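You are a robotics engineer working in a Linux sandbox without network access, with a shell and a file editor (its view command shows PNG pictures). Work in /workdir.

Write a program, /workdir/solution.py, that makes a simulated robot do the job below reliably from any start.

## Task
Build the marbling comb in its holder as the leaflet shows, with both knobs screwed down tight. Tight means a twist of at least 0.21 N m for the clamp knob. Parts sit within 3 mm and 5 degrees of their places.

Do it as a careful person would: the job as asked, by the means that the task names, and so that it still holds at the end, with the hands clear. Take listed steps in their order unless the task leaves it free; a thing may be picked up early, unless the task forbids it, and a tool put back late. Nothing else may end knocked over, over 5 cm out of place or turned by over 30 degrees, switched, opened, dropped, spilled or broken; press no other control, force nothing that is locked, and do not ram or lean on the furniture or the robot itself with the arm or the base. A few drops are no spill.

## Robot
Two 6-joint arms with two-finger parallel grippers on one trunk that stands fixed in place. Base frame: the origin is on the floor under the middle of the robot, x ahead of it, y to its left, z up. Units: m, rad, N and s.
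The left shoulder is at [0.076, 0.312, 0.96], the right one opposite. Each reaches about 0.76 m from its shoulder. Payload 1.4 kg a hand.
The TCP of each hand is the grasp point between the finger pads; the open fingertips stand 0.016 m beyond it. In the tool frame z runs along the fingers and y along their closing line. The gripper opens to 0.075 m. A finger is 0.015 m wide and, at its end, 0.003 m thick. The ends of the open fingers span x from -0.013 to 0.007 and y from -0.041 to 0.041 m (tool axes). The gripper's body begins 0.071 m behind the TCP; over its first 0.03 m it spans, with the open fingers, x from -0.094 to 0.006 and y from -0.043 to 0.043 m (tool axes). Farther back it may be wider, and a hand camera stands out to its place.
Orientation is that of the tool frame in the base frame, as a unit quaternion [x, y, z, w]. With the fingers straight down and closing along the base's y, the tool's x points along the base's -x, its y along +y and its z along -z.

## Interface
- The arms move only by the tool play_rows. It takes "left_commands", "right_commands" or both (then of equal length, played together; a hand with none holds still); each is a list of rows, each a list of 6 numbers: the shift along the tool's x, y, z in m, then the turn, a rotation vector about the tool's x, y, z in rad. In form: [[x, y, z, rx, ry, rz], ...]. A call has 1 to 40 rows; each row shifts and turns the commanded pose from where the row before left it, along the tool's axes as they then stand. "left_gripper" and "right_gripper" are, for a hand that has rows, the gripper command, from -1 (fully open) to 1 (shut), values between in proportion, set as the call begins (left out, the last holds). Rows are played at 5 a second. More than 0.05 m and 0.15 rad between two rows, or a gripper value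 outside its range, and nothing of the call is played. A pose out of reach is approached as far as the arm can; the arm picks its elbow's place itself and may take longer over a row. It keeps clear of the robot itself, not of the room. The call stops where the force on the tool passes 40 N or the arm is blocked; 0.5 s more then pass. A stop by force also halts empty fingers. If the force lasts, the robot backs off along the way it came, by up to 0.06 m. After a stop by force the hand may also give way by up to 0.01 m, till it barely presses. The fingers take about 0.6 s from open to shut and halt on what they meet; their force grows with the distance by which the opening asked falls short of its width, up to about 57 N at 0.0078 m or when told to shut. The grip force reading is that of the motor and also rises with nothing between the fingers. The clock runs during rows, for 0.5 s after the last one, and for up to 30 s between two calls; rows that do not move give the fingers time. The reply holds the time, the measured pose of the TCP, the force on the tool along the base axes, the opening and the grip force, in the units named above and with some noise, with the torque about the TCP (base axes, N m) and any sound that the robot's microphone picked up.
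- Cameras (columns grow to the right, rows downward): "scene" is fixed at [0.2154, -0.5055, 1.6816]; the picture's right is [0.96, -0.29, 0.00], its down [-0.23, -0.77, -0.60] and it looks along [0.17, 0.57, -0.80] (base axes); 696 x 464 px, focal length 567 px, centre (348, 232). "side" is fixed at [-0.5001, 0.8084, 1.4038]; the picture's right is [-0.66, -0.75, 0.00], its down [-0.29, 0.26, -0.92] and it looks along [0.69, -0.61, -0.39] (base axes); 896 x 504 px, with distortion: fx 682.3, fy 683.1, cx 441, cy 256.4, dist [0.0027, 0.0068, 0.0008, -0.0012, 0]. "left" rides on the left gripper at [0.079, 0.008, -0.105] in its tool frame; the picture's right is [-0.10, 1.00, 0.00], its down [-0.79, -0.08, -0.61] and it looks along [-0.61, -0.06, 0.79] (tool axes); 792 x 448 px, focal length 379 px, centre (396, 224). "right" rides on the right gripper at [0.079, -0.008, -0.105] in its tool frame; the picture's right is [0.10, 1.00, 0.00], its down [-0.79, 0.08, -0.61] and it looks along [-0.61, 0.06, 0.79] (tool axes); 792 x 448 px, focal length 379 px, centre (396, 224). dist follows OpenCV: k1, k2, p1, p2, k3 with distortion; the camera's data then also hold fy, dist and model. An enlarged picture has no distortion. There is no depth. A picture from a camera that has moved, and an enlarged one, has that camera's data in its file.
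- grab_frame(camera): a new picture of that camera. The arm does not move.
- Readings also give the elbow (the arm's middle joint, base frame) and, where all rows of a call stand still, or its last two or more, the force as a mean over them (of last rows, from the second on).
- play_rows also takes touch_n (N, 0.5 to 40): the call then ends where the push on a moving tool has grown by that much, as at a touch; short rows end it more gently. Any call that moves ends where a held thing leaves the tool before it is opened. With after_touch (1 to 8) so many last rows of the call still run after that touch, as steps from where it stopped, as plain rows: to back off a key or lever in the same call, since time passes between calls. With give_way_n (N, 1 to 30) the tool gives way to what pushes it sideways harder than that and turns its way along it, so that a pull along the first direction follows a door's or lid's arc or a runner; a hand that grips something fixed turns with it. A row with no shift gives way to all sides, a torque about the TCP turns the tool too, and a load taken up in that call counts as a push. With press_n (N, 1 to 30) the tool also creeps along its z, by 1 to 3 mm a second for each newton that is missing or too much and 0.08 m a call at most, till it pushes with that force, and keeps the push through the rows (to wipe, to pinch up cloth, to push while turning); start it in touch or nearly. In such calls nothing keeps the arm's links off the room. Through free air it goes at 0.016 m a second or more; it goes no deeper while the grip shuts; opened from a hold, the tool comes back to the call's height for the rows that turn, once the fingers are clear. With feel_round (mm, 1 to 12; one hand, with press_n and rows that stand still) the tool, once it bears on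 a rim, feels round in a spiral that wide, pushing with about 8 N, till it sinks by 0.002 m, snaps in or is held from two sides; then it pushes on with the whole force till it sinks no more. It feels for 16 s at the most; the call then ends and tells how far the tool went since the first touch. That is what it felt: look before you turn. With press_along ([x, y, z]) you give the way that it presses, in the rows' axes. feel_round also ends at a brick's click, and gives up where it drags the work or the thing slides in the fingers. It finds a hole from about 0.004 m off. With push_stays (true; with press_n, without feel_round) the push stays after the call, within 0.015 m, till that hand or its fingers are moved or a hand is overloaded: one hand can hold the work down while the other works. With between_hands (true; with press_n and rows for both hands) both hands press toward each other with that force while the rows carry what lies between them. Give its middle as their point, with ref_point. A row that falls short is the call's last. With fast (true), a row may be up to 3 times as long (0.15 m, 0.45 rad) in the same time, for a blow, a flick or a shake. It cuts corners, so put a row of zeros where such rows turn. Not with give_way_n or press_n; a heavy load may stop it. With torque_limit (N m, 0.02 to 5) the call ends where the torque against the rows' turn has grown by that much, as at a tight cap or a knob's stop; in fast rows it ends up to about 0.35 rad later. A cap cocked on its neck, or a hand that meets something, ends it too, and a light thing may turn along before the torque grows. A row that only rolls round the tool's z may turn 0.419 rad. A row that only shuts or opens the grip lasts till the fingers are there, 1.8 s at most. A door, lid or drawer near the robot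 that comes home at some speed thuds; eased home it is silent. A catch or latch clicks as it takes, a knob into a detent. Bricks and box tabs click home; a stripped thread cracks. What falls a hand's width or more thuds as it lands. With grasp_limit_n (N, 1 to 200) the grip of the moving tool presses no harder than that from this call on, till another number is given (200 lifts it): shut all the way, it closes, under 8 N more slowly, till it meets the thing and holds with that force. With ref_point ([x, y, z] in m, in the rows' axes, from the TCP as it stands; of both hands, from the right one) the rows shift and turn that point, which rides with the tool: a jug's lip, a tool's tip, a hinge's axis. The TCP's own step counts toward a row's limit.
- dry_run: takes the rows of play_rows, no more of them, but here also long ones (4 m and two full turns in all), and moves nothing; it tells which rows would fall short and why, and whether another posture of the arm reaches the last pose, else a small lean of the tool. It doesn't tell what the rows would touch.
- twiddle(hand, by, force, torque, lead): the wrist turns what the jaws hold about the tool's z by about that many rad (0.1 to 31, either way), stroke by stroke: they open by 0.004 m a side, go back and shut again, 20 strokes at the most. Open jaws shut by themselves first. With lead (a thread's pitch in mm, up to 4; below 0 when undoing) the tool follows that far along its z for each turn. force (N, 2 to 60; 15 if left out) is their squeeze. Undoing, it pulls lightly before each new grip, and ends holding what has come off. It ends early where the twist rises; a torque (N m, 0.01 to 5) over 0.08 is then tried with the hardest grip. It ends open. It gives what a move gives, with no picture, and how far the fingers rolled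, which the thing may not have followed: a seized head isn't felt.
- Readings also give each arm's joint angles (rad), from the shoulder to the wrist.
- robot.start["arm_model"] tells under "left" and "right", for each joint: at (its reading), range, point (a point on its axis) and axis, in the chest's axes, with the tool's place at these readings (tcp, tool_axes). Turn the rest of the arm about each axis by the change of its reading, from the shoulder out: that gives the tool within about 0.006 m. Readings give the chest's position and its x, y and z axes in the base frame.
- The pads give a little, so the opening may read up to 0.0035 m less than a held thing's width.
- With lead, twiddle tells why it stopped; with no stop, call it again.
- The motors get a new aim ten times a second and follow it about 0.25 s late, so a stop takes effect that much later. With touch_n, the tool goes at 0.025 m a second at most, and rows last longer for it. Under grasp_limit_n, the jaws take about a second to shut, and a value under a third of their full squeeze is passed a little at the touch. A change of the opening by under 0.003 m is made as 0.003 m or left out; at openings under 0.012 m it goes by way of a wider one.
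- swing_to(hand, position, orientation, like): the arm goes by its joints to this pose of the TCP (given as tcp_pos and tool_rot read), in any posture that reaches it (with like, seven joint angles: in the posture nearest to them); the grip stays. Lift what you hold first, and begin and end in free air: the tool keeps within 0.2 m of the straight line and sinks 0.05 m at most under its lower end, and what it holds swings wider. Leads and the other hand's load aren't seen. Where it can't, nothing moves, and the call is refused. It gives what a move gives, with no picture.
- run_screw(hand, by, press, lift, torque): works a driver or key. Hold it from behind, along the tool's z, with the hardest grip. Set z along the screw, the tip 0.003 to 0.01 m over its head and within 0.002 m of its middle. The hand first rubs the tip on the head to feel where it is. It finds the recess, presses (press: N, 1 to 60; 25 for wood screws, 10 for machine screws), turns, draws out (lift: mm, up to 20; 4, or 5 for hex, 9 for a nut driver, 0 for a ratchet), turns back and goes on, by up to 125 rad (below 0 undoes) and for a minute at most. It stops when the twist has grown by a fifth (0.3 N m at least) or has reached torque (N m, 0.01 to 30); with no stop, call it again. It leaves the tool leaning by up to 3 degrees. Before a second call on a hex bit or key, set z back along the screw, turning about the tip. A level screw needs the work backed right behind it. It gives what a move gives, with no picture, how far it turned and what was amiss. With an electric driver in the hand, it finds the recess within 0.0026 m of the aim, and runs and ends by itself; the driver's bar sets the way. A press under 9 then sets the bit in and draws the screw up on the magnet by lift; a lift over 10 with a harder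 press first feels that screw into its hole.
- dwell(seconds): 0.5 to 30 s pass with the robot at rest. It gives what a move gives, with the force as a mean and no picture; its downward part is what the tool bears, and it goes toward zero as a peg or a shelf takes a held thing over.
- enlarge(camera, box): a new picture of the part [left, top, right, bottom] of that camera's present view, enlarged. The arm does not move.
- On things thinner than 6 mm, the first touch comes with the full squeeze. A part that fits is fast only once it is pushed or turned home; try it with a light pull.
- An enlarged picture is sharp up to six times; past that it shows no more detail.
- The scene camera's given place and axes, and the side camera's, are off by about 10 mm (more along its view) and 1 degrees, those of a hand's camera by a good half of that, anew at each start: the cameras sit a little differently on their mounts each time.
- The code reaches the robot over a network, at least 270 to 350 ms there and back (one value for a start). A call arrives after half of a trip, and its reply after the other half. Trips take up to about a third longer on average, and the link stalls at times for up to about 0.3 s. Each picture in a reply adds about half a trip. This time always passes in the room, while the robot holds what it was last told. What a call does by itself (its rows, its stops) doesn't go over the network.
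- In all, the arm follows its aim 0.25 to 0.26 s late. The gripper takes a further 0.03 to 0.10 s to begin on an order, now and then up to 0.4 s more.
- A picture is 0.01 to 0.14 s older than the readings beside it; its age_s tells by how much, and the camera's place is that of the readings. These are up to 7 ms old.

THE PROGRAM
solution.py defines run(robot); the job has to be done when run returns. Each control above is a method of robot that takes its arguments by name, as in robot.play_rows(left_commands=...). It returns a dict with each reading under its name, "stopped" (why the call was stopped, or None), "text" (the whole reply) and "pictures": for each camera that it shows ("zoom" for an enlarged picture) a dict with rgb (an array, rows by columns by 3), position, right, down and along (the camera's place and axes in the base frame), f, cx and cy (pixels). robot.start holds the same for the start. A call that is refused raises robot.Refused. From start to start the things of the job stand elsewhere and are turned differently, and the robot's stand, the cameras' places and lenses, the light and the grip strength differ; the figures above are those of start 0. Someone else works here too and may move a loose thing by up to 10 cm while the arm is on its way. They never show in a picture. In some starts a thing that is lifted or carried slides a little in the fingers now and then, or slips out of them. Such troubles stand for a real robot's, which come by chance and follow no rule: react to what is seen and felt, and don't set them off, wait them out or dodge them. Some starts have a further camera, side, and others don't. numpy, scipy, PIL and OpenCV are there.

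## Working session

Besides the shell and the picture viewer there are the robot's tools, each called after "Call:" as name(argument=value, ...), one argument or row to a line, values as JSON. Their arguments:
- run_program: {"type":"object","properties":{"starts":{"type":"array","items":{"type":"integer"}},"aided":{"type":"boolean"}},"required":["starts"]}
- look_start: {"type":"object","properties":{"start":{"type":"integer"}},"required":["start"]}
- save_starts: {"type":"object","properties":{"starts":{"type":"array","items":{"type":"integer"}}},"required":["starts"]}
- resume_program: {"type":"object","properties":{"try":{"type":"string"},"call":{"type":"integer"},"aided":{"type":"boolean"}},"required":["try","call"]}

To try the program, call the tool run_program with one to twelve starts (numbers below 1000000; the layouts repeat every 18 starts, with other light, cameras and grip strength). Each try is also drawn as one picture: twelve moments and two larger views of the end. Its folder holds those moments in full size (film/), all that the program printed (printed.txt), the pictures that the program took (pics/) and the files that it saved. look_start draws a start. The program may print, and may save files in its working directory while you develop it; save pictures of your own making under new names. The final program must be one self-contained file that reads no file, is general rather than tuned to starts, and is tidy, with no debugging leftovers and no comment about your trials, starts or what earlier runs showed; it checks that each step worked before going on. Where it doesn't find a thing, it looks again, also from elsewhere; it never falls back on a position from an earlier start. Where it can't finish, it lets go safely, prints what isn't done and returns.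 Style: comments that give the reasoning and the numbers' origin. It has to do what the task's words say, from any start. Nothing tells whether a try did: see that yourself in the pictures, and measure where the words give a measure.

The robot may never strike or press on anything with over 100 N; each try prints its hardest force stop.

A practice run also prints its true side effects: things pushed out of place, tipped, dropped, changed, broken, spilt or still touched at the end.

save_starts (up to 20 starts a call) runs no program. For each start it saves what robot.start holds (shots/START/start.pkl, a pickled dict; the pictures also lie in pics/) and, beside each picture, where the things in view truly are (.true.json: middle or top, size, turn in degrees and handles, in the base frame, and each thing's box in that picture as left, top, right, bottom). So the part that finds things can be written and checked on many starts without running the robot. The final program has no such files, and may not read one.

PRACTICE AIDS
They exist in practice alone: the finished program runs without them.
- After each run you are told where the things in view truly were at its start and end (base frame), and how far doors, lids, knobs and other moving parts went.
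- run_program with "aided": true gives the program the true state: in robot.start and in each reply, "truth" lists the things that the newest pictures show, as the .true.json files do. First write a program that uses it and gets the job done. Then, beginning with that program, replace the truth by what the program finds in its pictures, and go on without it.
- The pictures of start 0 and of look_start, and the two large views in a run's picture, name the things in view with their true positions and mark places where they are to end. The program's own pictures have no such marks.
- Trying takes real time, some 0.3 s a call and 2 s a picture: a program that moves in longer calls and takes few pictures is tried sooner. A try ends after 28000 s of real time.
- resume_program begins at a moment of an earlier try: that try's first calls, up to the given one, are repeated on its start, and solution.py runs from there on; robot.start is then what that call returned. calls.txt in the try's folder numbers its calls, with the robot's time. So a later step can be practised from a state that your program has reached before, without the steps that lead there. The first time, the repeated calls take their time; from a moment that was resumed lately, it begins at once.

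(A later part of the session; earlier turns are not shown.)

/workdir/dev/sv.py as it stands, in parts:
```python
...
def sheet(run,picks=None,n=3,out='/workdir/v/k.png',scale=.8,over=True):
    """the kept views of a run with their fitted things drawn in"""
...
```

```bash
cd /workdir; cat src/55_raking.py
```

```text
# ---------------------------------------------------------------- raking
# No grip reaches a part that lies behind the holder or more than about 0.64 m from an arm. The clamp bar does,
# held by the end of its handle and hung upright from a level hand. Its lower end is called the blade here; the
# blade's frame has its origin in the middle of the near lower edge, x pointing away from the hand and z up.

BLADE = grid((0, CLAMP_THICKNESS), np.linspace(-22, 22, 7), (0, 30, 60, 90)) * MM
# Its four sides: the way that each one faces, its middle, half its width, the blade's depth behind it, and the toil of
# pushing with it. Away from a wall a part soon slips off a narrow side, but only those get along the leaflet's foot.
FACING = np.array([180, 0, 90, -90]) * DEG
MIDDLES = np.array([(0, 0, 0), (12, 0, 0), (6, 22, 0), (6, -22, 0)]) * MM
HALF_WIDTHS, DEPTHS, TOILS = np.array([22, 22, 6, 6]) * MM, np.array([12, 12, 44, 44]) * MM, np.array([1, 1.5, 2.5, 2.5])
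BLADE_HEIGHTS = {THICK: (4, 7), THIN: (4, 7), PEG: (4, 7), KNOB: (5, 13)}  # mm: it must meet a head about its middle
CHANGE_OF_HANDS = 0.3  # as much toil as raking so many metres
CELLS_X, CELLS_Y = np.arange(0.3, 0.9, 0.01), np.arange(-0.62, 0.62, 0.01)  # of charts over the table
Stroke = collections.namedtuple("Stroke", "score tool path lift end")  # path: the tool's shifts; end: where the part should get to


def read_off(chart, points):
    cells = (points[..., :2] - [CELLS_X[0], CELLS_Y[0]]) / 0.01
    return map_coordinates(chart.reshape(len(CELLS_X), -1), np.moveaxis(cells, -1, 0), order=1, mode="nearest")


def slide(free, points):
    """Parts that are pushed into something slide along it. `free` charts how far they are from touching."""
    outward = unit(np.stack([read_off(free, points + d) - read_off(free, points - d) for d in 2 * MM * np.eye(3)], -1))
    return points - outward * np.minimum(read_off(free, points), 0)[..., None]


def hung(holds):
    """The tool's pose in the blade's frame, with the end of the bar that is on the camera's side downward."""
    upright = np.array([[0, 0, -1], [1, 0, 0], [0, -1, 0]]) @ about(2, np.pi * (holds.R[0, 1] < 0))
    return Pose(STRIP_END * MM * UP, upright) @ holds.inv


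class Fetcher(Handler):
    """Gets parts into a hand from wherever they lie."""

    def toil(self, thing, takers):
        """Charts the room that a part has, and for each arm how far it must rake it till one of the takers gets it easily.

        A part moves square to the blade, and an arm can't turn the blade every way: some places are dead ends.
        """
        cells, girth = grid(CELLS_X, CELLS_Y, [self.table + 4 * MM]), GIRTH[thing.shape]
        others = [other for other in self.things([thing]) if other.shape is not CLAMP]
        free, *higher = (np.min([other.distance(cells + (z - 4) * MM * UP) for other in others], 0)
                         for z in (4, BLADE_HEIGHTS[thing.shape][1], 65))
        free = np.minimum(free, TABLE_SIDE - 0.04 - np.abs((self.holder.pose.inv @ cells)[:, 1])) - girth
        near, toil = np.flatnonzero((free > -0.015) & (norm(cells - thing.pose.p) < 0.4)), np.full(len(cells), 2.0)
        for arm in takers:
            out = (cells - arm.base)[:, :2]
            due = near[(norm(out[near]) < 0.6) & (free[near] + girth > 0.03)]
            tools = Pose(cells[due] + 0.014 * UP, hand_turn(bearing(out[due]), 40 * DEG))
            due = due[self.clearance(arm, tools, 0.04, [thing]) > 3 * MM]
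            toil[due] = np.minimum(toil[due], 2 * (norm(out[due]) - 0.45).clip(0))  # the nearer, the more grips there are
        starts, ends, costs = slide(free, cells[near]), [], []
        for yaw, side in itertools.product(np.arange(-120, 121, 10) * DEG, range(4)):
            behind = level(starts, yaw + FACING[side] + np.pi)  # its x points from the part to the blade
            ends.append(slide(free, starts - 0.01 * behind.R[..., 0]))
            blade = grid(girth + np.linspace(0, DEPTHS[side] + 8 * MM, 3), np.linspace(-1, 1, 5) * HALF_WIDTHS[side], [0])
            room = [read_off(np.min(higher, 0), behind @ (blade + [0, y * HALF_WIDTHS[side], 0])).min(-1) for y in (-0.6, 0, 0.6)]
            able = (np.max(room, 0) > 3 * MM) & (norm(ends[-1] - starts) > 8 * MM)  # pushed more squarely into a wall, it jams
            tools = Pose(behind @ np.array([girth, 0, 0]) - about(2, yaw) @ MIDDLES[side] + 0.22 * UP, hand_turn(yaw, 90 * DEG))
            cost = 0.01 * TOILS[side] * np.interp(free[near], (0, 0.015), (1.5, 1))
            costs.append([np.where(able & (arm.leeway(tools) > 0.1), cost, 2) for arm in self.arms.values()])
        toils, ends, costs = np.array([toil, toil]), np.array(ends), np.swapaxes(costs, 0, 1)
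        for _ in range(60):
            for toil, cost in zip(toils, costs):
                toil[near] = np.minimum(toil[near], (cost + read_off(toil, ends)).min(0))
            toils = np.minimum(toils, toils[::-1] + CHANGE_OF_HANDS)
        return free, dict(zip(self.arms.values(), toils))

    def try_strokes(self, arm, holds, thing, free, toil, strokes):
        """For strokes given as rows of numbers: their worth, the tool's first poses and shifts, and where the part gets to."""
        yaw, lean, roll, aside, height, gap, skew, length, side = strokes.T
        start, side = np.r_[thing.pose.p[:2], self.table], side.astype(int)
        way, run_up = (about(2, yaw + FACING[side] + by)[..., 0] for by in (0, skew))  # it may come at the part aslant
        first = start - way * GIRTH[thing.shape] - run_up * gap[:, None] + np.outer(height, UP)
        touch = MIDDLES[side] + about(2, FACING[side])[..., 1] * (aside * HALF_WIDTHS[side])[:, None]
        blades = level(first, yaw) @ Pose(R=about(1, lean) @ about(0, roll)) @ Pose(-touch)
        tools, track_ = blades @ hung(holds), [np.tile(slide(free, start[None]), (len(yaw), 1))]
        for _ in range(8):
            track_.append(slide(free, track_[-1] + way * length[:, None] / 8))
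        paths, ends = np.swapaxes(np.array(track_) - track_[0] + run_up * gap[:, None], 0, 1), track_[-1]
        leeway = np.minimum(arm.leeway(tools), arm.leeway(tools + paths[:, -1]))
        # Any stroke has some worth, as it turns a part that lies awkwardly.
        worth = (read_off(toil, start[None]) - read_off(toil, ends) + 0.01).clip(0) * (leeway / 0.15).clip(0, 1)
        worth *= (1 - 0.6 * aside ** 2 - 6 * roll ** 2 - 2 * lean ** 2 - 0.1 * skew ** 2) / TOILS[side]
        guided = (side < 2) | (length < 0.04) | (read_off(free, np.array(track_[2:])).max(0) < 3 * MM)
        worth *= guided & (norm(np.diff(paths, axis=1)).min(1) > 0.1 * length)
        due = np.flatnonzero(worth > 0)
        points, others = blades[due] @ BLADE, [other for other in self.things([thing]) if other.shape is not CLAMP]
        gaps = np.minimum(points[..., 2].min(-1) - self.table + MM, thing.distance(points).min(-1) - 2 * MM)
        for shifts in [0 * paths[due, 0]] + list(np.swapaxes(paths[due, ::2], 0, 1)):
            for other in (other for other in others if other.distance(start[None])[0] < 0.18):
                on = np.flatnonzero(gaps > 3 * MM)
                gaps[on] = np.minimum(gaps[on], other.distance(points[on] + shifts[on, None]).min(-1))
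        worth[due] *= ((gaps - 3 * MM) / (4 * MM)).clip(0, 1)
        return worth, tools, paths, ends + thing.pose.p - start

    def stroke(self, arm, holds, thing, free, toil, count=30000):
        """The best of many random strokes and of others like the good ones, with any side of the blade, or None."""
        low, high = BLADE_HEIGHTS[thing.shape]
        least = np.array([-2.1, -0.2, -0.16, -0.68, low * MM, 0.008, -0.8, 0.015, 0])
        most = np.array([2.1, 0.1, 0.16, 0.68, high * MM, 0.022 + norm(thing.shape.tip), 0.8, 0.11, 3.99])
        load, without = Thing(CLAMP, holds), [thing] + [other for other in self.loose if other.shape is CLAMP]
        strokes = RANDOM.uniform(least, most, (count, 9))
        strokes[:count // 3, -1] = 0  # the near side is the one most wanted
        for spread in (0.1, 0.05, 0):
            worth, tools, paths, ends = self.try_strokes(arm, holds, thing, free, toil, strokes)
            order = np.argsort(-worth)[:min(count // 60, np.sum(worth > 0))]
            for share in (0, 1):
                order = order[self.clearance(arm, tools[order] + share * paths[order, -1], HANDLE_WIDTH * MM, without) > 3 * MM]
            if not len(order):
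                return None
            alike = RANDOM.normal(strokes[order[:count // 300]].repeat(30, 0), spread * (most - least) * (np.arange(9) < 8))
            strokes = np.r_[strokes[order], alike.clip(least, most)]
        for best in np.r_[order[:10], order[10::len(order) // 20 + 1]]:
            tool, path, lifts = tools[best], paths[best], np.array([0.035, 0.06, 0.09, 0.125])
            along = tool + np.r_[0 * path[:1], path[2::3]]
            if self.clearance(arm, along, HANDLE_WIDTH * MM, without, load).min() > 2 * MM:
                # It comes straight down, and goes straight up again, from where it is well clear of all.
                above = along[::3][None] + lifts[:, None, None] * UP
                gaps = np.array([self.clearance(arm, poses, HANDLE_WIDTH * MM, without, load).min() for poses in above])
                gaps = np.minimum(gaps, 0.018) * (arm.leeway(above).min(-1) > 0.02) * np.cumprod(gaps > 2 * MM)
                if gaps.max() > 0:
                    return Stroke(worth[best], tool, path, lifts[gaps.argmax()], ends[best])
        return None

    def raking(self, thing, free, toils):
        """For each arm and grip on the clamp bar: how well it rakes a part. The longer the bar hangs, the better."""
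        grips, scores, worths = GRIPS[CLAMP], self.movable(self.find(CLAMP)), {}
        ahead = np.array([read_off(toil, thing.pose.p[None]) for toil in toils.values()])
        note("toil", ahead.ravel().round(2))  # DEV
        for (arm, toil), score in zip(toils.items(), scores):
            for k in np.flatnonzero(score):
                tool = hung(grips.poses[k])
                kind = arm, round(tool.p[2] / 0.02), round(tool.R[2, 2], 1)
                if kind not in worths:
                    stroke = tool.p[2] > 0.16 and self.stroke(arm, grips.poses[k], thing, free, toil, 9000)
                    worths[kind] = min(1, 10 * stroke.score) * (tool.p[2] / 0.23) ** 2 if stroke else 0
                score[k] *= worths[kind]
        return scores * np.exp(8 * (ahead.min() - ahead))

    def rake(self, thing, onward):
        """Rakes a part, stroke by stroke, until it can be taken well or the other arm has to go on."""
        free, toils = self.toil(thing, [arm for arm, scores in zip(self.arms.values(), onward) if scores.any()])
        arm = self.fetch(self.find(CLAMP), self.raking(thing, free, toils))
        for _ in range(8):
            stroke = self.stroke(arm, arm.load.pose, thing, free, toils[arm])
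            if stroke is None:
                break
            blade = hung(arm.load.pose).inv.p
            note("STROKE", arm.side, round(stroke.score, 3), (self.holder.pose.inv @ stroke.tool @ blade / MM + 71 * UP).round(), (stroke.path[-1] / MM).round(), round(bearing(stroke.tool.R[:, 2]) / DEG), stroke.lift, "to", (self.holder.pose.inv @ stroke.end / MM)[:2].round())  # DEV
            self.go(arm, stroke.tool + stroke.lift * UP, hold=1)
            self.descend(arm, stroke.tool, blade, 2 * MM)
            arm.play([arm.aim_for(stroke.tool + shift) for shift in [stroke.path[0] / 2, *stroke.path]], hold=2, touch_n=10)
            note("raked", ((arm.pose @ blade - stroke.tool @ blade - stroke.path[-1]) / MM).round(1))  # DEV
            arm.shift(-6 * MM * unit(stroke.path[-1]), hold=1)
            arm.rise(stroke.lift, pace=0.3)
            arm.check_load()
            thing.pose = thing.pose + 0.75 * (stroke.end - thing.pose.p)
            self.inspect(arm, thing, arm.pose, arm.opening, norm(stroke.end - thing.pose.p) + 0.025)
            plan = self.plan(thing, onward)
            gain = read_off(toils[arm] - toils[self.other(arm)], thing.pose.p[None])[0]
            if plan and plan.score > 0.3 or gain > 0.98 * CHANGE_OF_HANDS:
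                break
        self.put_away(arm)

    def fetch(self, thing, onward):
        """Gets a part into a hand, in a way that `onward` scores well. Returns the arm."""
        rakings = 2 * (thing.shape in LYING and any(other.shape is CLAMP for other in self.loose))
        for _ in range(7):
            plan = self.plan(thing, onward)
            if plan:
                self.inspect(plan.arm, thing, plan.tool, plan.width + PLAY)
            else:
                self.inspect(self.nearest(thing), thing)
            plan = self.plan(thing, onward)
            if rakings and not (plan and plan.score > 0.15):
                rakings -= 1
                self.rake(thing, onward)
                continue
            if plan is None:
                raise Trouble(f"a {thing.shape.name} is out of reach")
            note("PLAN", thing.shape.name, plan.arm.side, round(plan.score, 2), plan.grip.inv.p / MM, (turn_vector(plan.grip.R) / DEG).round(), plan.stop and plan.stop.p)  # DEV
            self.take(thing, plan)
            if plan.stop is None:
                return plan.arm
            thing = self.set_down(plan.arm, plan.stop)
        raise Trouble(f"a {thing.shape.name} does not stay as it is set down")
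```

```bash
cd /workdir; cat src/50_handling.py
```

```text
# ---------------------------------------------------------------- taking and setting down
# A grip is a part's pose in the tool frame. The camera rides under a hand that reaches out, so few
# grips suit both the place where a part lies and the one where it belongs: the planner tries them all,
# and has the part set down and taken anew if none does.

Grips = collections.namedtuple("Grips", "poses width firm fit")  # firm, fit: worth for carrying and for fitting, 0 to 1
Plan = collections.namedtuple("Plan", "score arm grip width tool stop")  # stop: the tool's pose for setting down, if need be


def pinches(width, depths, steepest):
    """Grips across a round part, its origin at given depths along the fingers, at all tilts from its axis."""
    tilt, depth = grid(np.r_[np.arange(-177.5, 25, 7.5), np.arange(25, 75, 2.5), np.arange(75, 180, 7.5)], depths).T
    poses = Pose(np.outer(depth * MM, UP), np.swapaxes(hand_turn(0, tilt * DEG), -1, -2))
    firm = 1 - 0.03 * (depth - depths[0])
    fit = np.where((tilt >= steepest) & (tilt < 75), firm - 0.6 * ((tilt - 45) * DEG) ** 2, 0)  # at 45 degrees the camera sees most
    return Grips(poses, np.full(len(tilt), width * MM), firm, fit)


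def edge_grips(width, offsets, heights):
    """Grips from above across a strip, at places along it, with the fingers' leading corner at given heights."""
    along, heading, tilt, z = grid(offsets, (-90, 90), np.arange(-10, 41, 10), heights).T
    R, corner = hand_turn(heading * DEG, tilt * DEG), np.outer(np.clip(tilt / 20, -1, 1), [6, 0, 0]) + 15.3 * UP
    poses = Pose((np.c_[0 * z, along, z] - (R @ corner[..., None])[..., 0]) * MM, R).inv
    firm = 1 - 0.3 * (along / offsets[-1]) ** 2 - 0.3 * (tilt * DEG) ** 2 - 0.04 * (z - heights[0])
    return Grips(poses, np.full(len(z), width * MM), firm, firm)


def face_grips(underside, top, across):
    """Grips on a strip from its near side, with a level hand and one finger above the other."""
    along, heading, roll = grid((-30, 0, 30), np.arange(-50, 51, 10), (-90, 90)).T
    R = hand_turn(heading * DEG, 90 * DEG) @ about(2, roll * DEG)
    poses = Pose((np.outer(along, [0, 1, 0]) + [across, 0, (underside + top) / 2]) * MM, R).inv
    fit = 1 - 0.1 * (along / 30) ** 2 - 0.3 * (heading * DEG) ** 2
    return Grips(poses, np.full(len(fit), (top - underside) * MM), fit, fit)


GRIPS = {THICK: pinches(12, (7, 10.5, 14), 25), THIN: pinches(12, (7, 10.5, 14), 25), PEG: pinches(16, (7, 10, 12.5), 25),
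         KNOB: pinches(29.6, (5, 8), 25),
         CORK: edge_grips(44, np.arange(-140, 141, 20), (-8.5, -3.3)),  # the second is for a cork on the bare table
         CLAMP: edge_grips(HANDLE_WIDTH, np.arange(-60, 61, 20), (4, 10))}
FACE_GRIPS = {CORK: face_grips(-CORK_THICKNESS, 0, -6), CLAMP: face_grips(-CLAMP_THICKNESS, HANDLE_HEIGHT, -2)}
SQUEEZE = {THICK: 20, THIN: 20, PEG: 25, KNOB: 25, CORK: 25, CLAMP: 50}  # N
PLAY = 10 * MM  # the fingers open this much wider than a part
HOVER = 25 * MM * UP
HANDS_APART = 65 * MM  # along a strip that both hands hold
HEADINGS = np.arange(0, 360, 10) * DEG


def standing(thing):
    return thing.pose.R[2, 2] > 0.9


def stances(thing):
    """Poses that the closing fingers make a part take, with their closing line level, and how little each turns it."""
    p, axis = thing.pose.p, thing.pose.R[:, 2]
    if thing.shape in THICKNESS:  # within 5 degrees, the pads right it
        return thing.pose @ Pose(R=about(1, np.array([0, -4]) * DEG)), np.array([1, 0.8])
    if standing(thing) and thing.shape is not KNOB:
        return level(p, HEADINGS), np.ones(len(HEADINGS))
    if standing(thing):
        flat, skew = grid(np.arange(8) * np.pi / 4, np.array([-12, 0, 12]) * DEG).T
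        return level(p, thing.pose.yaw + flat + skew), 1 - 3 * skew ** 2
    spin, skew = grid((0, np.pi), np.arange(-24, 25, 8) * DEG).T
    return Pose(p, about(2, bearing(axis) + skew) @ about(1, np.arccos(axis[2])) @ about(2, spin)), 1 - 2.5 * skew ** 2


def in_own_axes(pose, spread):
    """A spread (three shifts in mm, three turns in degrees) along a pose's own axes."""
    return np.kron(np.eye(2), pose.R) * np.maximum(spread, 0.01) * np.repeat([MM, DEG], 3)


def best_of(views, thing, guesses, spread, others, by_colour=True):
    """The best fit of a part from several guesses at its pose. A knob fits well at any turn, so all are tried for it."""
    fits = []
    for guess in guesses:
        fits.append(locate(views, thing.at(guess), in_own_axes(guess, spread), others, by_colour=by_colour, tries=4))
        if fits[-1].share > 0.88 and thing.shape is not KNOB:
            break
    return max(fits, key=lambda fit: fit.score)


class Handler(Bench):
    """Takes parts up and sets them down."""

    def find(self, shape):
        for thing in self.loose:
            if thing.shape is shape:
                return thing
        raise Trouble(f"no {shape.name} is in sight")

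    def nearest(self, thing):
        return min(self.arms.values(), key=lambda arm: norm(thing.pose.p - arm.base))

    # ------------------------------------------------------------ planning; scores run from 0 (impossible) to 1

    def reach(self, arm, poses, lift):
        """How well an arm reaches tool poses, and `lift` above them."""
        leeway = np.minimum(arm.leeway(poses), arm.leeway(poses + lift * UP))
        return np.clip(leeway / 0.25, 0, 1) * (1 - 0.08 * arm.joints(poses)[..., 4] ** 2)

    def room(self, arm, poses, openings, lift, without=()):
        """How much room a hand has to come down to tool poses from `lift` above."""
        score = np.ones(len(poses.p))
        for height in sorted({0, lift / 3, lift}):
            good = score > 0
            if good.any():
                gaps = self.clearance(arm, poses[good] + height * UP, openings[good], without)
                score[good] = np.clip((gaps - MM) / (3.5 * MM), 0, score[good])
        return score

    def rate(self, arm, grips, poses, worth, openings, lift, without=()):
        """For each grip on a part that may be at any of the poses: the best score, times `worth`, and its tool pose."""
        tools = poses[None] @ grips.inv[:, None]
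        bound, rows = self.reach(arm, tools, lift) * worth, np.arange(len(grips.p))
        score, choice = np.zeros(len(rows)), np.zeros(len(rows), int)
        for column in np.argsort(-bound).T:  # room is slow to reckon, so only where it can matter
            due = np.flatnonzero(bound[rows, column] > score + 0.02)
            if len(due):
                found = bound[due, column[due]] * self.room(arm, tools[due, column[due]], openings[due], lift, without)
                better = due[found > score[due]]
                score[better], choice[better] = found[found > score[due]], column[better]
        return score, tools[rows, choice]

    def stops(self, thing):
        """Where a part can be set down to be taken anew: for each place, the poses that are alike to the fingers."""
        others = self.things([thing])
        if thing.shape in THICKNESS:  # on its own half of the rack, or on the table in front of that
            own = 38 if thing.shape is CORK else -38
            spots = np.r_[grid([own], np.arange(-48, 49, 16), [RACK_HEIGHT]), grid((-95, -125), (-50, 0, 50), [0])] * MM
            poses = self.find(RACK).pose @ level(spots[:, None] + THICKNESS[thing.shape] * UP, np.array([0, np.pi]))
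            poses = poses[(self.holder.pose.inv @ poses.p[:, 0])[:, 0] > TABLE_FRONT + 0.04]
            points, others = poses[:, 0] @ thing.shape.skin[::3], [other for other in others if other.shape is not RACK]
            return poses[np.min([other.distance(points).min(-1) for other in others], 0) > 5 * MM]
        spots = self.holder.pose @ grid(np.arange(TABLE_FRONT + 0.05, 0.01, 0.015), np.arange(-0.45, 0.46, 0.015), [0.008 - BAR_HEIGHT])
        free, chosen = np.min([other.distance(spots) for other in others], 0).clip(0, 0.055), []
        free -= 0.03 * np.min([norm(spots - arm.base) for arm in self.arms.values()], 0)
        while len(chosen) < 14 and free.max() > 0.008:
            chosen.append(spots[free.argmax()] * [1, 1, 0] + self.table * UP)
            free[norm(spots - spots[free.argmax()]) < 0.07] = 0
        if thing.shape is KNOB:  # raised on an empty block, it can be taken by a flatter hand
            chosen += [block.pose @ (-40 * MM * np.sign(block.pose.R[0, 1]) * np.eye(3)[1]) for block in self.loose if block.shape is BLOCK]
        rests = [poses[worth == 1] for poses, worth in (stances(thing.at(rest)) for rest in LYING[thing.shape])]
        poses = Pose([rest.p + at for at in chosen for rest in rests], [rest.R for _ in chosen for rest in rests])
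        points = poses[:, 0] @ thing.shape.skin[::10] + 0.011 * UP
        return poses[np.min([other.distance(points).min(-1) for other in others], 0) > 0.01]

    def fitting(self, thing, goals, lift):
        """For each arm and grip: how well it brings a part to one of the goal poses."""
        grips = GRIPS[thing.shape]
        return np.array([self.rate(arm, grips.poses, goals, grips.fit[:, None], grips.width + PLAY - 2 * MM, lift, [thing])[0]
                         for arm in self.arms.values()])

    def stowing(self, arm, thing, holds, widths):
        """For each grip: how well the arm sets a part down with it, not far from where it is, and the tool's pose for that."""
        places = self.stops(thing)
        places = Pose(places.p.reshape(-1, 3), places.R.reshape(-1, 3, 3))
        if not len(places.p):
            return np.zeros(len(widths)), None
        if thing.shape in THICKNESS:
            worth = 1 - 3 * norm(places.p - self.find(RACK).pose.p)
        else:
            worth = 1 / (1 + norm(places.p - thing.pose.p))
        return self.rate(arm, holds, places, worth, widths + PLAY, 0.04, [thing])

    def movable(self, thing):
        """For each arm and grip: how well it sets a part down somewhere."""
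        grips = GRIPS[thing.shape]
        return np.array([self.stowing(arm, thing, grips.poses, grips.width)[0] * grips.firm for arm in self.arms.values()])

    def plan(self, thing, onward, stops=3):
        """How to take a part so that, with as few stops as can be, it ends in an arm and grip that `onward` scores well."""
        grips, arms = GRIPS[thing.shape], list(self.arms.values())
        openings, (poses, worth) = grips.width + PLAY, stances(thing)
        best, via, table = None, None, None
        for count in range(stops + 1):
            takes = [self.rate(arm, grips.poses, poses, worth * value[:, None], openings, 0.04, [thing]) for arm, value in zip(arms, onward)]
            scores = np.array([score for score, _ in takes])
            a, g = np.unravel_index(scores.argmax(), scores.shape)
            if scores[a, g] > (1.25 * best.score if best else 0):
                best = Plan(scores[a, g], arms[a], grips.poses[g], grips.width[g], takes[a][1][g], via and via[a][g])
            if count == stops or best and best.score > 0.4:
                return best
            if table is None:  # how well each arm, with each grip, sets the part down at each stop or takes it there
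                places = self.stops(thing)
                if not len(places.p):
                    return best
                tools = places[None] @ grips.poses.inv[:, None, None]
                table = np.array([self.reach(arm, tools, 0.04) for arm in arms])
                table[table < 0.3] = 0
                for arm, score in zip(arms, table):
                    due = np.nonzero(score)
                    score[due] *= self.room(arm, tools[due], openings[due[0]], 0, [thing])
            there = (table * onward[..., None, None]).max((0, 1, 3)) * (1 - 0.2 * norm(places.p[:, 0] - thing.pose.p))
            both = (np.sqrt(table) * there[:, None]).reshape(onward.shape + (-1,))
            onward = both.max(-1) * grips.firm
            via = [tools[(np.arange(len(choice)),) + np.unravel_index(choice, table.shape[2:])] for choice in both.argmax(-1)]

    # ------------------------------------------------------------ doing

    def view_of(self, arm, thing, near=None, opening=0.0, strayed=0.0, shun=None):
        """Goes and takes a picture of a part from close by, and of the table as far round it as it may have `strayed`."""
        shape, strip = thing.shape, thing.shape in THICKNESS
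        points = thing.pose @ (shape.skin[::len(shape.skin) // 30] if strip else shape.patches[0][1])
        if strayed:
            points = np.r_[points, thing.pose.p + ring(0.6 * strayed / MM, 0)]
        self.go(arm, self.viewpoint(arm, points, opening, near, shun, [thing]), None if arm.load else opening, hold=2)
        return arm.look(thing.pose @ (-0.01 * UP), 0.42 if strip else 0.13 + 2 * strayed)

    def identify(self, view, thing, strayed, others, by_colour=True):
        """The best fit of a loose part in a view, up to `strayed` from where it was."""
        shape, pose, slip = thing.shape, thing.pose, 2 if by_colour else 0.4 * GIRTH[thing.shape] / MM

        def moved(x):
            return thing.pose.turned(x[..., 2:] * UP, thing.pose.p) + x * [1, 1, 0]

        def likeness(x):  # what is known to be another part of its kind does not count
            twins = sum(norm(moved(x).p - other.pose.p) < 0.02 for other in others if other.shape is shape)
            return colour_match(view, moved(x), shape.patches) - norm(x[:, :2]) - twins

        if strayed:
            pose = moved(anneal(likeness, [strayed, strayed, np.pi])[0])
        if shape in THICKNESS:
            guesses = sorted(strip_rests(thing, self.table), key=lambda rest: norm((rest.minus(pose) * [1, 1, 1, 0.03, 0.03, 0])))
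            guesses, spread = guesses + [pose], [3, 4, 1.5, 0.4, 1.5, 0.7]
        elif shape is KNOB:
            guesses, spread = [pose @ level((0, 0, 0), a * DEG) for a in (0, 22.5)], [slip, slip, 0.7, 0.3, 0.3, 6]
        elif standing(thing):
            guesses, spread = [pose], [2, 2, 0.7, 1.5, 1.5, 0]
        else:  # from afar the head is found more surely than the way that the shaft points
            guesses = [pose.turned(a * DEG * UP, pose.p) for a in (0, 45, -45, 90, -90, 135, -135, 180)]
            spread = [0.7, slip, slip, 9, slip - 1, 0]
        best = best_of([view], thing, guesses, spread, others, by_colour)
        colour = colour_match(view, best.pose, shape.patches[:1], unseen=0.6)
        note("inspect", shape.name, round(best.share, 2), best.count, round(colour, 2), (best.pose.minus(thing.pose) / UNITS).round(1), "at", (self.holder.pose.inv @ best.pose.p / MM + 71 * UP).round(1), strayed)  # DEV
        keep(view, thing.at(best.pose))  # DEV
        return best._replace(share=best.share - 0.19 * (colour < 0.15 or best.count < 40))

    def inspect(self, arm, thing, near=None, opening=0.0, strayed=0.0):
        """Finds a loose part anew. One that lies alone is sought farther round if need be, and then from elsewhere."""
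        alone, eye = thing.shape is KNOB or thing.shape in LYING and not standing(thing), None
        for wider in (0, 0.07)[:1 + alone]:
            view = self.view_of(arm, thing, None if wider else near, opening, strayed + wider, eye)
            others, eye = self.things([thing]) + ([arm.held()] if arm.load else []), view.pose.p
            fits = [self.identify(view, thing, strayed + wider, others)]
            if alone and fits[0].share < 0.88:  # gloss and shadow shift the colours, so this goes by the edges in the end
                fits.append(self.identify(view, thing, strayed + wider + 0.03, others, by_colour=False))
            best = max(fits, key=lambda fit: fit.share)
            if best.share > 0.66:
                thing.pose = best.pose
                return
        self.misses.append(thing)
        raise Trouble(f"a {thing.shape.name} is not where it was")

    def descend(self, arm, pose, point=0.01 * UP, within=0.9 * MM, up=UP):
        """Comes straight down to a tool pose that is under the hand, and settles a point of the tool there."""
        def gap():
            return arm.pose @ point - pose @ point

        arm.settle(pose + gap() @ up * up, point, (2 * MM, 5 * MM), 2)
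        for _ in range(3):  # the joints' friction can pass for a touch
            if not arm.line(arm.aim_for(pose + 2 * MM * up), pace=0.3, hold=2, touch_n=12):
                break
        if norm(gap()) < 8 * MM:
            arm.settle(pose, point, (within, 0.9 * MM), 5)
        if norm(gap()) > within + 3 * MM:
            raise Trouble(f"something is in the way of the {arm.side} hand")

    def grasp(self, arm, shape, width, squeeze):
        arm.play([], 0.0, hold=3, grasp_limit_n=squeeze)
        note("took", shape.name, round(width / MM, 1), round(arm.opening / MM, 1))  # DEV
        if abs(arm.opening - width + 1.2 * MM) > min(3 * MM, width / 2):  # the pads give a little
            arm.play([], max(width, arm.opening) + PLAY, hold=3)
            raise Trouble(f"the {arm.side} fingers missed a {shape.name}")
        arm.width = arm.opening

    def hover(self, arm, thing, tool, opening, above):
        """Brings the open fingers right over a part, by sight. Returns the tool's pose for taking it.

        The joints' play leaves a hand up to 4 mm to one side, and a knob that one finger meets first tips over.
        """
        self.go(arm, tool + above, opening, hold=2)
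        for _ in range(4):
            point = tool @ (0.01 * UP)
            view = arm.look(point, 0.15)
            fit = locate([view], thing, [1.5 * MM, 1.5 * MM, MM] + [0.5 * DEG] * 3, self.things([thing]), point, by_colour=False, tries=2)
            shift = fit.pose @ (thing.pose.inv @ point) - point
            note("hover", round(fit.share, 2), fit.count, (shift / MM).round(1), (tool.R.T @ (arm.pose.p - tool.p - shift - above) / MM).round(1))  # DEV
            keep(view, thing.at(fit.pose))  # DEV
            if fit.share < 0.7:
                if colour_match(view, thing.pose, thing.shape.patches[:1], unseen=0.6) < 0.08:
                    raise Trouble(f"a {thing.shape.name} has been moved")
                break
            thing.pose, tool = thing.pose + shift, tool + shift
            if abs((arm.pose.p - tool.p - above) @ tool.R[:, 1]) < (1.2 if thing.shape is KNOB else 2.2) * MM:
                break
            arm.line(arm.aim_for(tool + above), hold=2)
        return tool

    def take(self, thing, plan):
        arm, above = plan.arm, 0.035 * thing.pose.R[:, 2] if thing.shape is CLAMP else HOVER  # along its tall handle
        self.descend(arm, self.hover(arm, thing, plan.tool, plan.width + PLAY, above), up=unit(above))
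        try:
            self.grasp(arm, thing.shape, plan.width, SQUEEZE[thing.shape])
        except Trouble:
            self.misses.append(thing)
            raise
        self.loose.remove(thing)
        arm.load = thing.at(plan.grip)
        arm.rise(0.04, pace=0.3)
        arm.check_load()

    def let_go(self, arm, rise=0.03):
        """Opens the fingers and draws them away. Returns the part, where the hand left it."""
        thing, height = arm.held(), arm.pose.p[2] + rise + HANDLE_HEIGHT * MM * (arm.load.shape is CLAMP)
        arm.play([], arm.width + PLAY, hold=3)
        arm.load = None
        arm.rise(height - arm.pose.p[2], pace=0.4, hold=1)
        return thing

    def set_down(self, arm, tool):
        rest = tool @ arm.load.pose
        self.go(arm, tool + HOVER, hold=1)
        with contextlib.suppress(Trouble):  # a part that has slid in the fingers touches down early
            self.descend(arm, tool + 3 * MM * UP, within=1.5 * MM)
        arm.line(arm.command(arm.pose + -4.5 * MM * UP), hold=2)  # with no strain left that would make the hand jump
        arm.check_load()
        self.loose.append(self.let_go(arm).at(rest))
        return self.loose[-1]

    def put_away(self, arm):
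        """Sets down whatever a hand holds, and returns it."""
        thing = arm.held()
        if thing.shape in THICKNESS and abs(arm.load.pose.R[1, 2]) > 0.7:  # a hand that holds it by its faces can't get low enough
            grips, taker = GRIPS[thing.shape], self.other(arm)
            apart = SIDE[taker.side] * (grips.poses.inv.p[:, 1] - arm.load.pose.inv.p[1]) > HANDS_APART
            arm = self.hand_over(arm, grips, (self.stowing(taker, thing, grips.poses, grips.width)[0] + 0.01) * grips.firm * apart)
        score, tools = self.stowing(arm, thing, arm.load.pose[None], np.array([arm.width]))
        return self.set_down(arm, tools[0] if score[0] else self.lowering(arm))

    def lowering(self, arm):
        """Where no usual rest is in reach: a tool pose with the held part just over the table, as flat as can be."""
        x, y, heading, tilt, roll = RANDOM.uniform([TABLE_FRONT + 0.07, -0.42, -2, -0.7, -1.6], [0, 0.42, 2, 1.3, 1.6], (20000, 5)).T
        skin = arm.load.shape.skin[::len(arm.load.shape.skin) // 30]
        parts = Pose(self.holder.pose @ np.c_[x, y, 0 * x], hand_turn(heading, tilt) @ about(2, roll) @ arm.load.pose.R)
        heights = (parts @ skin)[..., 2]
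        parts = (parts + np.outer(self.table + 2 * MM - heights.min(1), UP))[np.argsort(np.ptp(heights, axis=1))]
        parts = parts[self.reach(arm, parts @ arm.load.pose.inv, 0.03) > 0.3]
        parts = parts[np.min([thing.distance(parts @ skin).min(-1) for thing in self.things()], 0) > 0.015]
        tools = parts @ arm.load.pose.inv
        tools = tools[self.room(arm, tools, np.full(len(tools.p), arm.width + PLAY), 0.03) > 0.5]
        if not len(tools.p):
            raise Trouble(f"the {arm.side} hand finds no place for a {arm.load.shape.name}")
        return tools[0]

    def meeting(self, giver, holds, grip):
        """A pose in the air where a strip that one hand `holds` can be taken by the other with a grip, or None."""
        taker = self.other(giver)
        x, y, z, yaw = RANDOM.uniform([0.3, -0.25, 0.9, -0.8], [0.55, 0.25, 1.03, 0.8], (6000, 4)).T
        places, back = level(np.c_[x, y, z], yaw), Pose(-0.05 * UP)
        leeway = np.min([arm.leeway(places @ own.inv @ step) for arm, own in ((giver, holds), (taker, grip)) for step in (Pose(), back)], 0)
        best = np.argsort(0.1 * np.abs(yaw) + 0.3 * np.abs(y) - 0.5 * x - np.minimum(leeway, 0.25))[:800]
        best = best[leeway[best] > 0.05]
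        for (arm, own), step in itertools.product(((giver, holds), (taker, grip)), (Pose(), back)):
            best = best[self.clearance(arm, places[best] @ own.inv @ step, 0.07) > 0.025]
        note("meeting", *([places.p[best[0]], round(yaw[best[0]] / DEG), leeway[best[0]].round(2)] if len(best) else []))  # DEV
        return places[best[0]] if len(best) else None

    def hand_over(self, giver, grips, scores):
        """Passes a strip to the other hand, which takes it with the best of the grips that it can. Returns that arm."""
        taker, strip, back = self.other(giver), giver.load, Pose(-0.05 * UP)
        for best in np.argsort(-scores)[:min(20, np.count_nonzero(scores))]:
            grip, width = grips.poses[best], grips.width[best]
            place = self.meeting(giver, strip.pose, grip)
            if place is not None:
                break
        else:
            raise Trouble("the hands find no place to meet")
        note("face", grip.inv.p / MM, round(bearing(grip.inv.R[:, 2]) / DEG), grip.inv.R[2, 1].round(), scores[best].round(2))  # DEV
        self.go(giver, place @ strip.pose.inv, pace=0.7, hold=2)
        giver.check_load()
        tool = giver.held().pose @ grip.inv
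        self.at_work.add(taker)
        self.go(taker, tool @ back, width + 0.028, hold=1)
        taker.line(taker.aim_for(tool), pace=0.4, hold=2)
        taker.settle(tool, within=(1.5 * MM, 1.5 * MM), tries=2)
        try:
            if norm(taker.pose.p - tool.p) > 5 * MM:
                raise Trouble(f"the {taker.side} hand does not get to the {strip.shape.name}")
            self.grasp(taker, strip.shape, width, SQUEEZE[CLAMP])
        except Trouble:
            taker.line(taker.aim @ back, pace=0.3)
            self.park(taker)
            raise
        taker.load, giver.load = strip.at(grip), None
        giver.play([], giver.width + 0.016, hold=3)
        giver.line(giver.aim @ back, pace=0.5)
        self.park(giver)
        return taker
```

```bash
cd /workdir; cat src/25_parts.py; sed -n 1,60p src/40_bench.py
```

```text
# ---------------------------------------------------------------- the kit
# Sizes are in mm, from fitting each part's outline to calibrated pictures.

# Tints are log(red/green), log(green/blue) and log(green), each relative to the neutral surfaces;
# the second triple is how far shading and reflections move them.
COLOURS = {
    "pale wood": ((0.18, 0.33, -0.1), (0.05, 0.07, 0.35)),
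    "wood": ((0.28, 0.38, -0.25), (0.08, 0.11, 0.4)),
    "dark wood": ((0.30, 0.22, -0.9), (0.09, 0.09, 0.4)),
    "neutral": ((0.0, 0.0, -0.1), (0.06, 0.07, 0.4)),
    "paper": ((0.01, 0.02, 0.4), (0.08, 0.1, 0.2)),
    "red": ((0.96, 0.02, -0.88), (0.24, 0.13, 0.7)),
    "blue": ((-0.47, -0.39, -0.45), (0.18, 0.12, 0.5)),
    "yellow": ((0.11, 1.05, -0.05), (0.09, 0.33, 0.5)),
    "black": ((0.0, -0.02, -1.2), (0.1, 0.12, 0.45)),
}


def ring(radius, z, count=12):
    return np.c_[polygon(radius, count), np.full(count, z)] * MM


def board(half_x, half_y, z=0):
    """Patches of a wooden rectangle: wood just within its rim and none just beyond."""
    def rim(x, y):
        return np.r_[grid((-x, x), np.arange(-y, y, 12), [z]), grid(np.arange(-x, x, 4), (-y, y), [z])] * MM
    return [("wood", rim(half_x - 6, half_y - 6)), ("not wood", rim(half_x + 12, half_y + 12))]


# The pin bar's frame: origin in the middle of its top, x away from the robot, y along the bar.
BAR_HEIGHT = 71 * MM
TABLE_FRONT, TABLE_SIDE = -0.288, 0.52  # the table's edges in this frame
TABLE_BACK = 0.2  # and how far back on it anything can be reached
STUD_Y, STUD_HEIGHT = 128, 38.7
STUD_TOPS = grid([0], (-STUD_Y, STUD_Y), [STUD_HEIGHT]) * MM
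THICK_HOLES = [(12.5, 34 * (k + 0.5), 0) for k in range(-3, 3)]
THIN_HOLES = [(-12.5, 34 * k, 0) for k in range(-3, 4)]
PEG_HOLES = [(0, 153 * s, 0) for s in (-1, 1)]
BAR = Shape("pin bar", [box((-25.1, 25.1), (-180.1, 180.1), (-12, 0))]
            + [Rod(2.9, (0, STUD_HEIGHT), (0, s * STUD_Y), rims=(False, False), step=2) for s in (-1, 1)]
            + [Hole(c, r) for holes, r in ((THICK_HOLES, 2.56), (THIN_HOLES, 1.64), (PEG_HOLES, 4.08)) for c in holes])
HOLDER = Shape("holder", BAR.solids + [box((-39.5, 39.5), (-199.6, 199.6), (-71, -64.8), 10)]
               + [box((-35.6, 35.6), (s * 166.7, s * 189.7), (-64.8, -2.4)) for s in (-1, 1)], [
    ("pale wood", grid((-20, 0, 20), np.linspace(-172, 172, 12), [0]) * MM),
    ("dark wood", np.r_[grid([-33], np.linspace(-190, 190, 14), [-65]), grid([-35], (-178, 178), (-50, -30, -10)),
                        grid((-20, 0, 20), (-185, 185), [-2])] * MM),
    ("neutral", np.r_[grid([-50], np.linspace(-190, 190, 12), [-71]), grid((-30, 0, 30), (-210, 210), [-2])] * MM)])

HEAD = 11  # the height of a pin's or peg's head; their origin is in the middle of the head, the tip below it


def headed(name, colour, head, shaft, blunt, length, point=5):
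    """A pin or peg from the radii of its head, shaft and very tip, its length and the length of its point."""
    top, tip = HEAD / 2, HEAD / 2 - length
    shape = Shape(name, [Rod(head, (-top, top - 0.8), step=0.6),
                         Rod((head, head - 0.8), (top - 0.8, top), rims=(False, True), step=0.6),
                         Rod(shaft, (tip + point, -top), rims=(False, False)),
                         Rod((blunt, shaft), (tip, tip + point), rims=(True, False), step=0.3)],
                  [(colour, np.r_[ring(head - 2.5, 3, 6), ring(head - 2.5, -3, 6)]),
                   ("not " + colour, np.r_[ring(head + 6, 0, 10), grid([0], [0], (-top - 9, top + 9)) * MM])])
    shape.colour, shape.head, shape.tip = colour, head * MM, tip * MM * UP
    return shape


THICK = headed("thick pin", "red", 6, 2.48, 0.6, 61)
THIN = headed("thin pin", "blue", 6, 1.5, 0.6, 61)
PEG = headed("guide peg", "yellow", 8, 4, 0.9, 43)
PEG.patches += [("wood", grid([0], [0], np.linspace(-30, -14, 5)) * MM), ("not wood", grid([0], (-11, 11), (-28, -16)) * MM)]

# A knob's origin is in the middle of its octagonal grip, under which sits a round boss.
KNOB = Shape("knob", [Prism(polygon(14.78 * MM, 8), -6 * MM, 6 * MM, MM), Hole((0, 0, 6), 3.28),
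                      Rod(8, (-12, -6), rims=(True, False))],
             [("black", np.r_[ring(11, 4), ring(6, 0, 6)]), ("not black", ring(27, 0))])
KNOB.tip = -12 * MM * UP

GIRTH = {THICK: 7 * MM, THIN: 7 * MM, PEG: 9 * MM, KNOB: 16 * MM}  # how near a lying part's origin comes to a wall

# The origin of the strips and of a pin block is in the middle of their top face. The clamp bar's edges are
# rounded, so that it looks a little smaller than the fingers find it.
CORK_THICKNESS, CLAMP_THICKNESS, HANDLE_WIDTH, HANDLE_HEIGHT, STRIP_END = 4, 12, 18, 28, 168
STRIP_HOLES = [Hole((0, s * STUD_Y, 0), 3.6) for s in (-1, 1)]
STRIP_PATCHES = board(22, STRIP_END) + [("not wood", np.array([hole.centre for hole in STRIP_HOLES])),
                                        ("wood", np.vstack([hole.centre + ring(6.5, 0, 6) for hole in STRIP_HOLES]))]
CORK = Shape("cork strip", [box((-22, 22), (-STRIP_END, STRIP_END), (-CORK_THICKNESS, 0), 1.2)] + STRIP_HOLES, STRIP_PATCHES)
CLAMP = Shape("clamp bar", [box((-21.8, 21.8), (-167.7, 167.7), (-11.4, 0), 1.5), box((-8.4, 8.4), (-73.6, 73.6), (0, 27), 4)]
              + STRIP_HOLES, STRIP_PATCHES)
STRIP = Shape("strip", CORK.solids, STRIP_PATCHES[:2])  # either of them, seen from afar
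THICKNESS = {CORK: CORK_THICKNESS * MM, CLAMP: CLAMP_THICKNESS * MM}
BLOCK = Shape("pin block", [box((-36, 36), (-76, 76), (-26, 0), 4)], board(36, 76))
RACK_HEIGHT = 12
RACK = Shape("rack", [box((-63.5, 63.5), (s * 95, s * 107), (0, RACK_HEIGHT), 3) for s in (-1, 1)]
             + [box((-8, 8), (-95, 95), (0, 3), 4)])

# The leaflet's frame lies in its face, x across it and z up along it; it leans back from its foot.
LEAFLET_LEAN = 30 * DEG
LEAFLET = Shape("leaflet", [box((0, 1.5), (-210, 210), (0, 330), 8)],
                [("paper", np.r_[grid([0], (-205, 205), np.arange(10, 320, 20)), grid([0], np.arange(-200, 201, 20), (4, 14))] * MM),
                 ("not paper", np.r_[grid([0], (-222, 222), np.arange(10, 320, 20)), grid([-9], np.arange(-200, 201, 20), [-8])] * MM)])
LEAFLET.skin = grid([0], np.linspace(-210, 210, 36), np.linspace(0, 330, 28)) * MM  # no fingertip comes near it

# A counter 0.9 m high stands just off the table's near left corner; in the pin bar's frame, with 15 mm to spare.
COUNTER = Shape("counter", [box((-600, -255), (520, 760), (-71, 105))])
COUNTER.skin = COUNTER.skin[np.unique((COUNTER.skin / (10 * MM)).round(), axis=0, return_index=True)[1]]

KIT = {CORK: 1, CLAMP: 1, BLOCK: 2, THICK: 6, THIN: 7, PEG: 2, KNOB: 2}


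# ---------------------------------------------------------------- the bench

def spot(side, x, y, z, heading, tilt, roll=0):
    """A tool pose given for the left arm, in m and degrees (heading: toward the middle); mirrored for the right."""
    s = SIDE[side]
    return Pose([x, s * y, z], hand_turn(-s * heading * DEG, tilt * DEG) @ about(2, s * roll * DEG))


def resting(height, lean, count, period=2 * np.pi):
    """Poses over the base frame's origin, at `count` bearings."""
    return [Pose(height * UP, about(2, k * period / count) @ about(1, lean * DEG)) for k in range(count)]


# How each part usually rests, with its origin's height over the table. A pin or peg that lies leans on its head and tip.
LYING = {THICK: resting(5.9 * MM, 84.5, 12), THIN: resting(5.9 * MM, 84.5, 12), PEG: resting(7.5 * MM, 82, 12),
         KNOB: resting(12 * MM, 0, 2, np.pi / 4)}
RESTS = {THICK: resting(59.5 * MM, 0, 1), THIN: resting(59.5 * MM, 0, 1), PEG: resting(7.5 * MM, 82, 24),
         KNOB: LYING[KNOB] + resting(38 * MM, 0, 1), BLOCK: resting(26 * MM, 0, 45, np.pi), STRIP: resting(19 * MM, 0, 90, np.pi)}


def strip_rests(strip, table):
    """How a strip may lie where it is: on the rack, on the table, or propped on the rack's ends at about 20 degrees."""
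    rests = ((RACK_HEIGHT, 0), (0, 0), (7, -20), (7, 20))
    return [Pose(np.r_[strip.pose.p[:2], table + THICKNESS[strip.shape] + height * MM],
                 about(2, wrap(strip.pose.yaw, np.pi)) @ about(1, roll * DEG)) for height, roll in rests]


class Bench:
    """What stands on the table, how it is found and how a hand gets past it."""

    def __init__(self, robot):
        self.arms = {side: Arm(robot, side) for side in SIDE}
        self.calibration = Calibration(self.arms)
        self.loose, self.fitted, self.leaflet = [], [], None
        self.paint = {}  # for each kind of pin, the splashes on the table that look like its head
        self.misses = []  # things that a close look did not confirm
        self.unsure = []  # a part that may or may not be on the comb, for the hands to keep clear of
        self.at_work = set()  # the arms that are not parked at their sides

    @property
    def holder(self):
        return Thing(HOLDER, self.calibration.holder)

    @property
    def table(self):
        return self.holder.pose.p[2] - BAR_HEIGHT

    def leaflet_at(self, x, y):
        return Thing(LEAFLET, self.holder.pose @ Pose([x, y, 3 * MM - BAR_HEIGHT], about(1, LEAFLET_LEAN)))

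    def things(self, without=()):
        """All that is known. Until the leaflet is found, it is taken to stand all along the holder's back."""
        leaflets = [self.leaflet] if self.leaflet else [self.leaflet_at(0.04, y) for y in (-0.18, 0.18)]
        fixed = [self.holder, Thing(COUNTER, self.holder.pose)] + leaflets
        return [thing for thing in fixed + self.fitted + self.loose if thing not in without]

    def other(self, arm):
        return self.arms["left" if arm.side == "right" else "right"]
```

```bash
cd /workdir/dev; python -c "
from sv import *
print(sheet('024_104',[24,25,26,27,28,30,32,34,36,86,87,48],3,scale=.55))
"
```

```text
[24, 25, 26, 26, 27, 27, 28, 28, 30, 30, 32, 32, 34, 34, 36, 48, 48, 86, 86, 87, 87]
```

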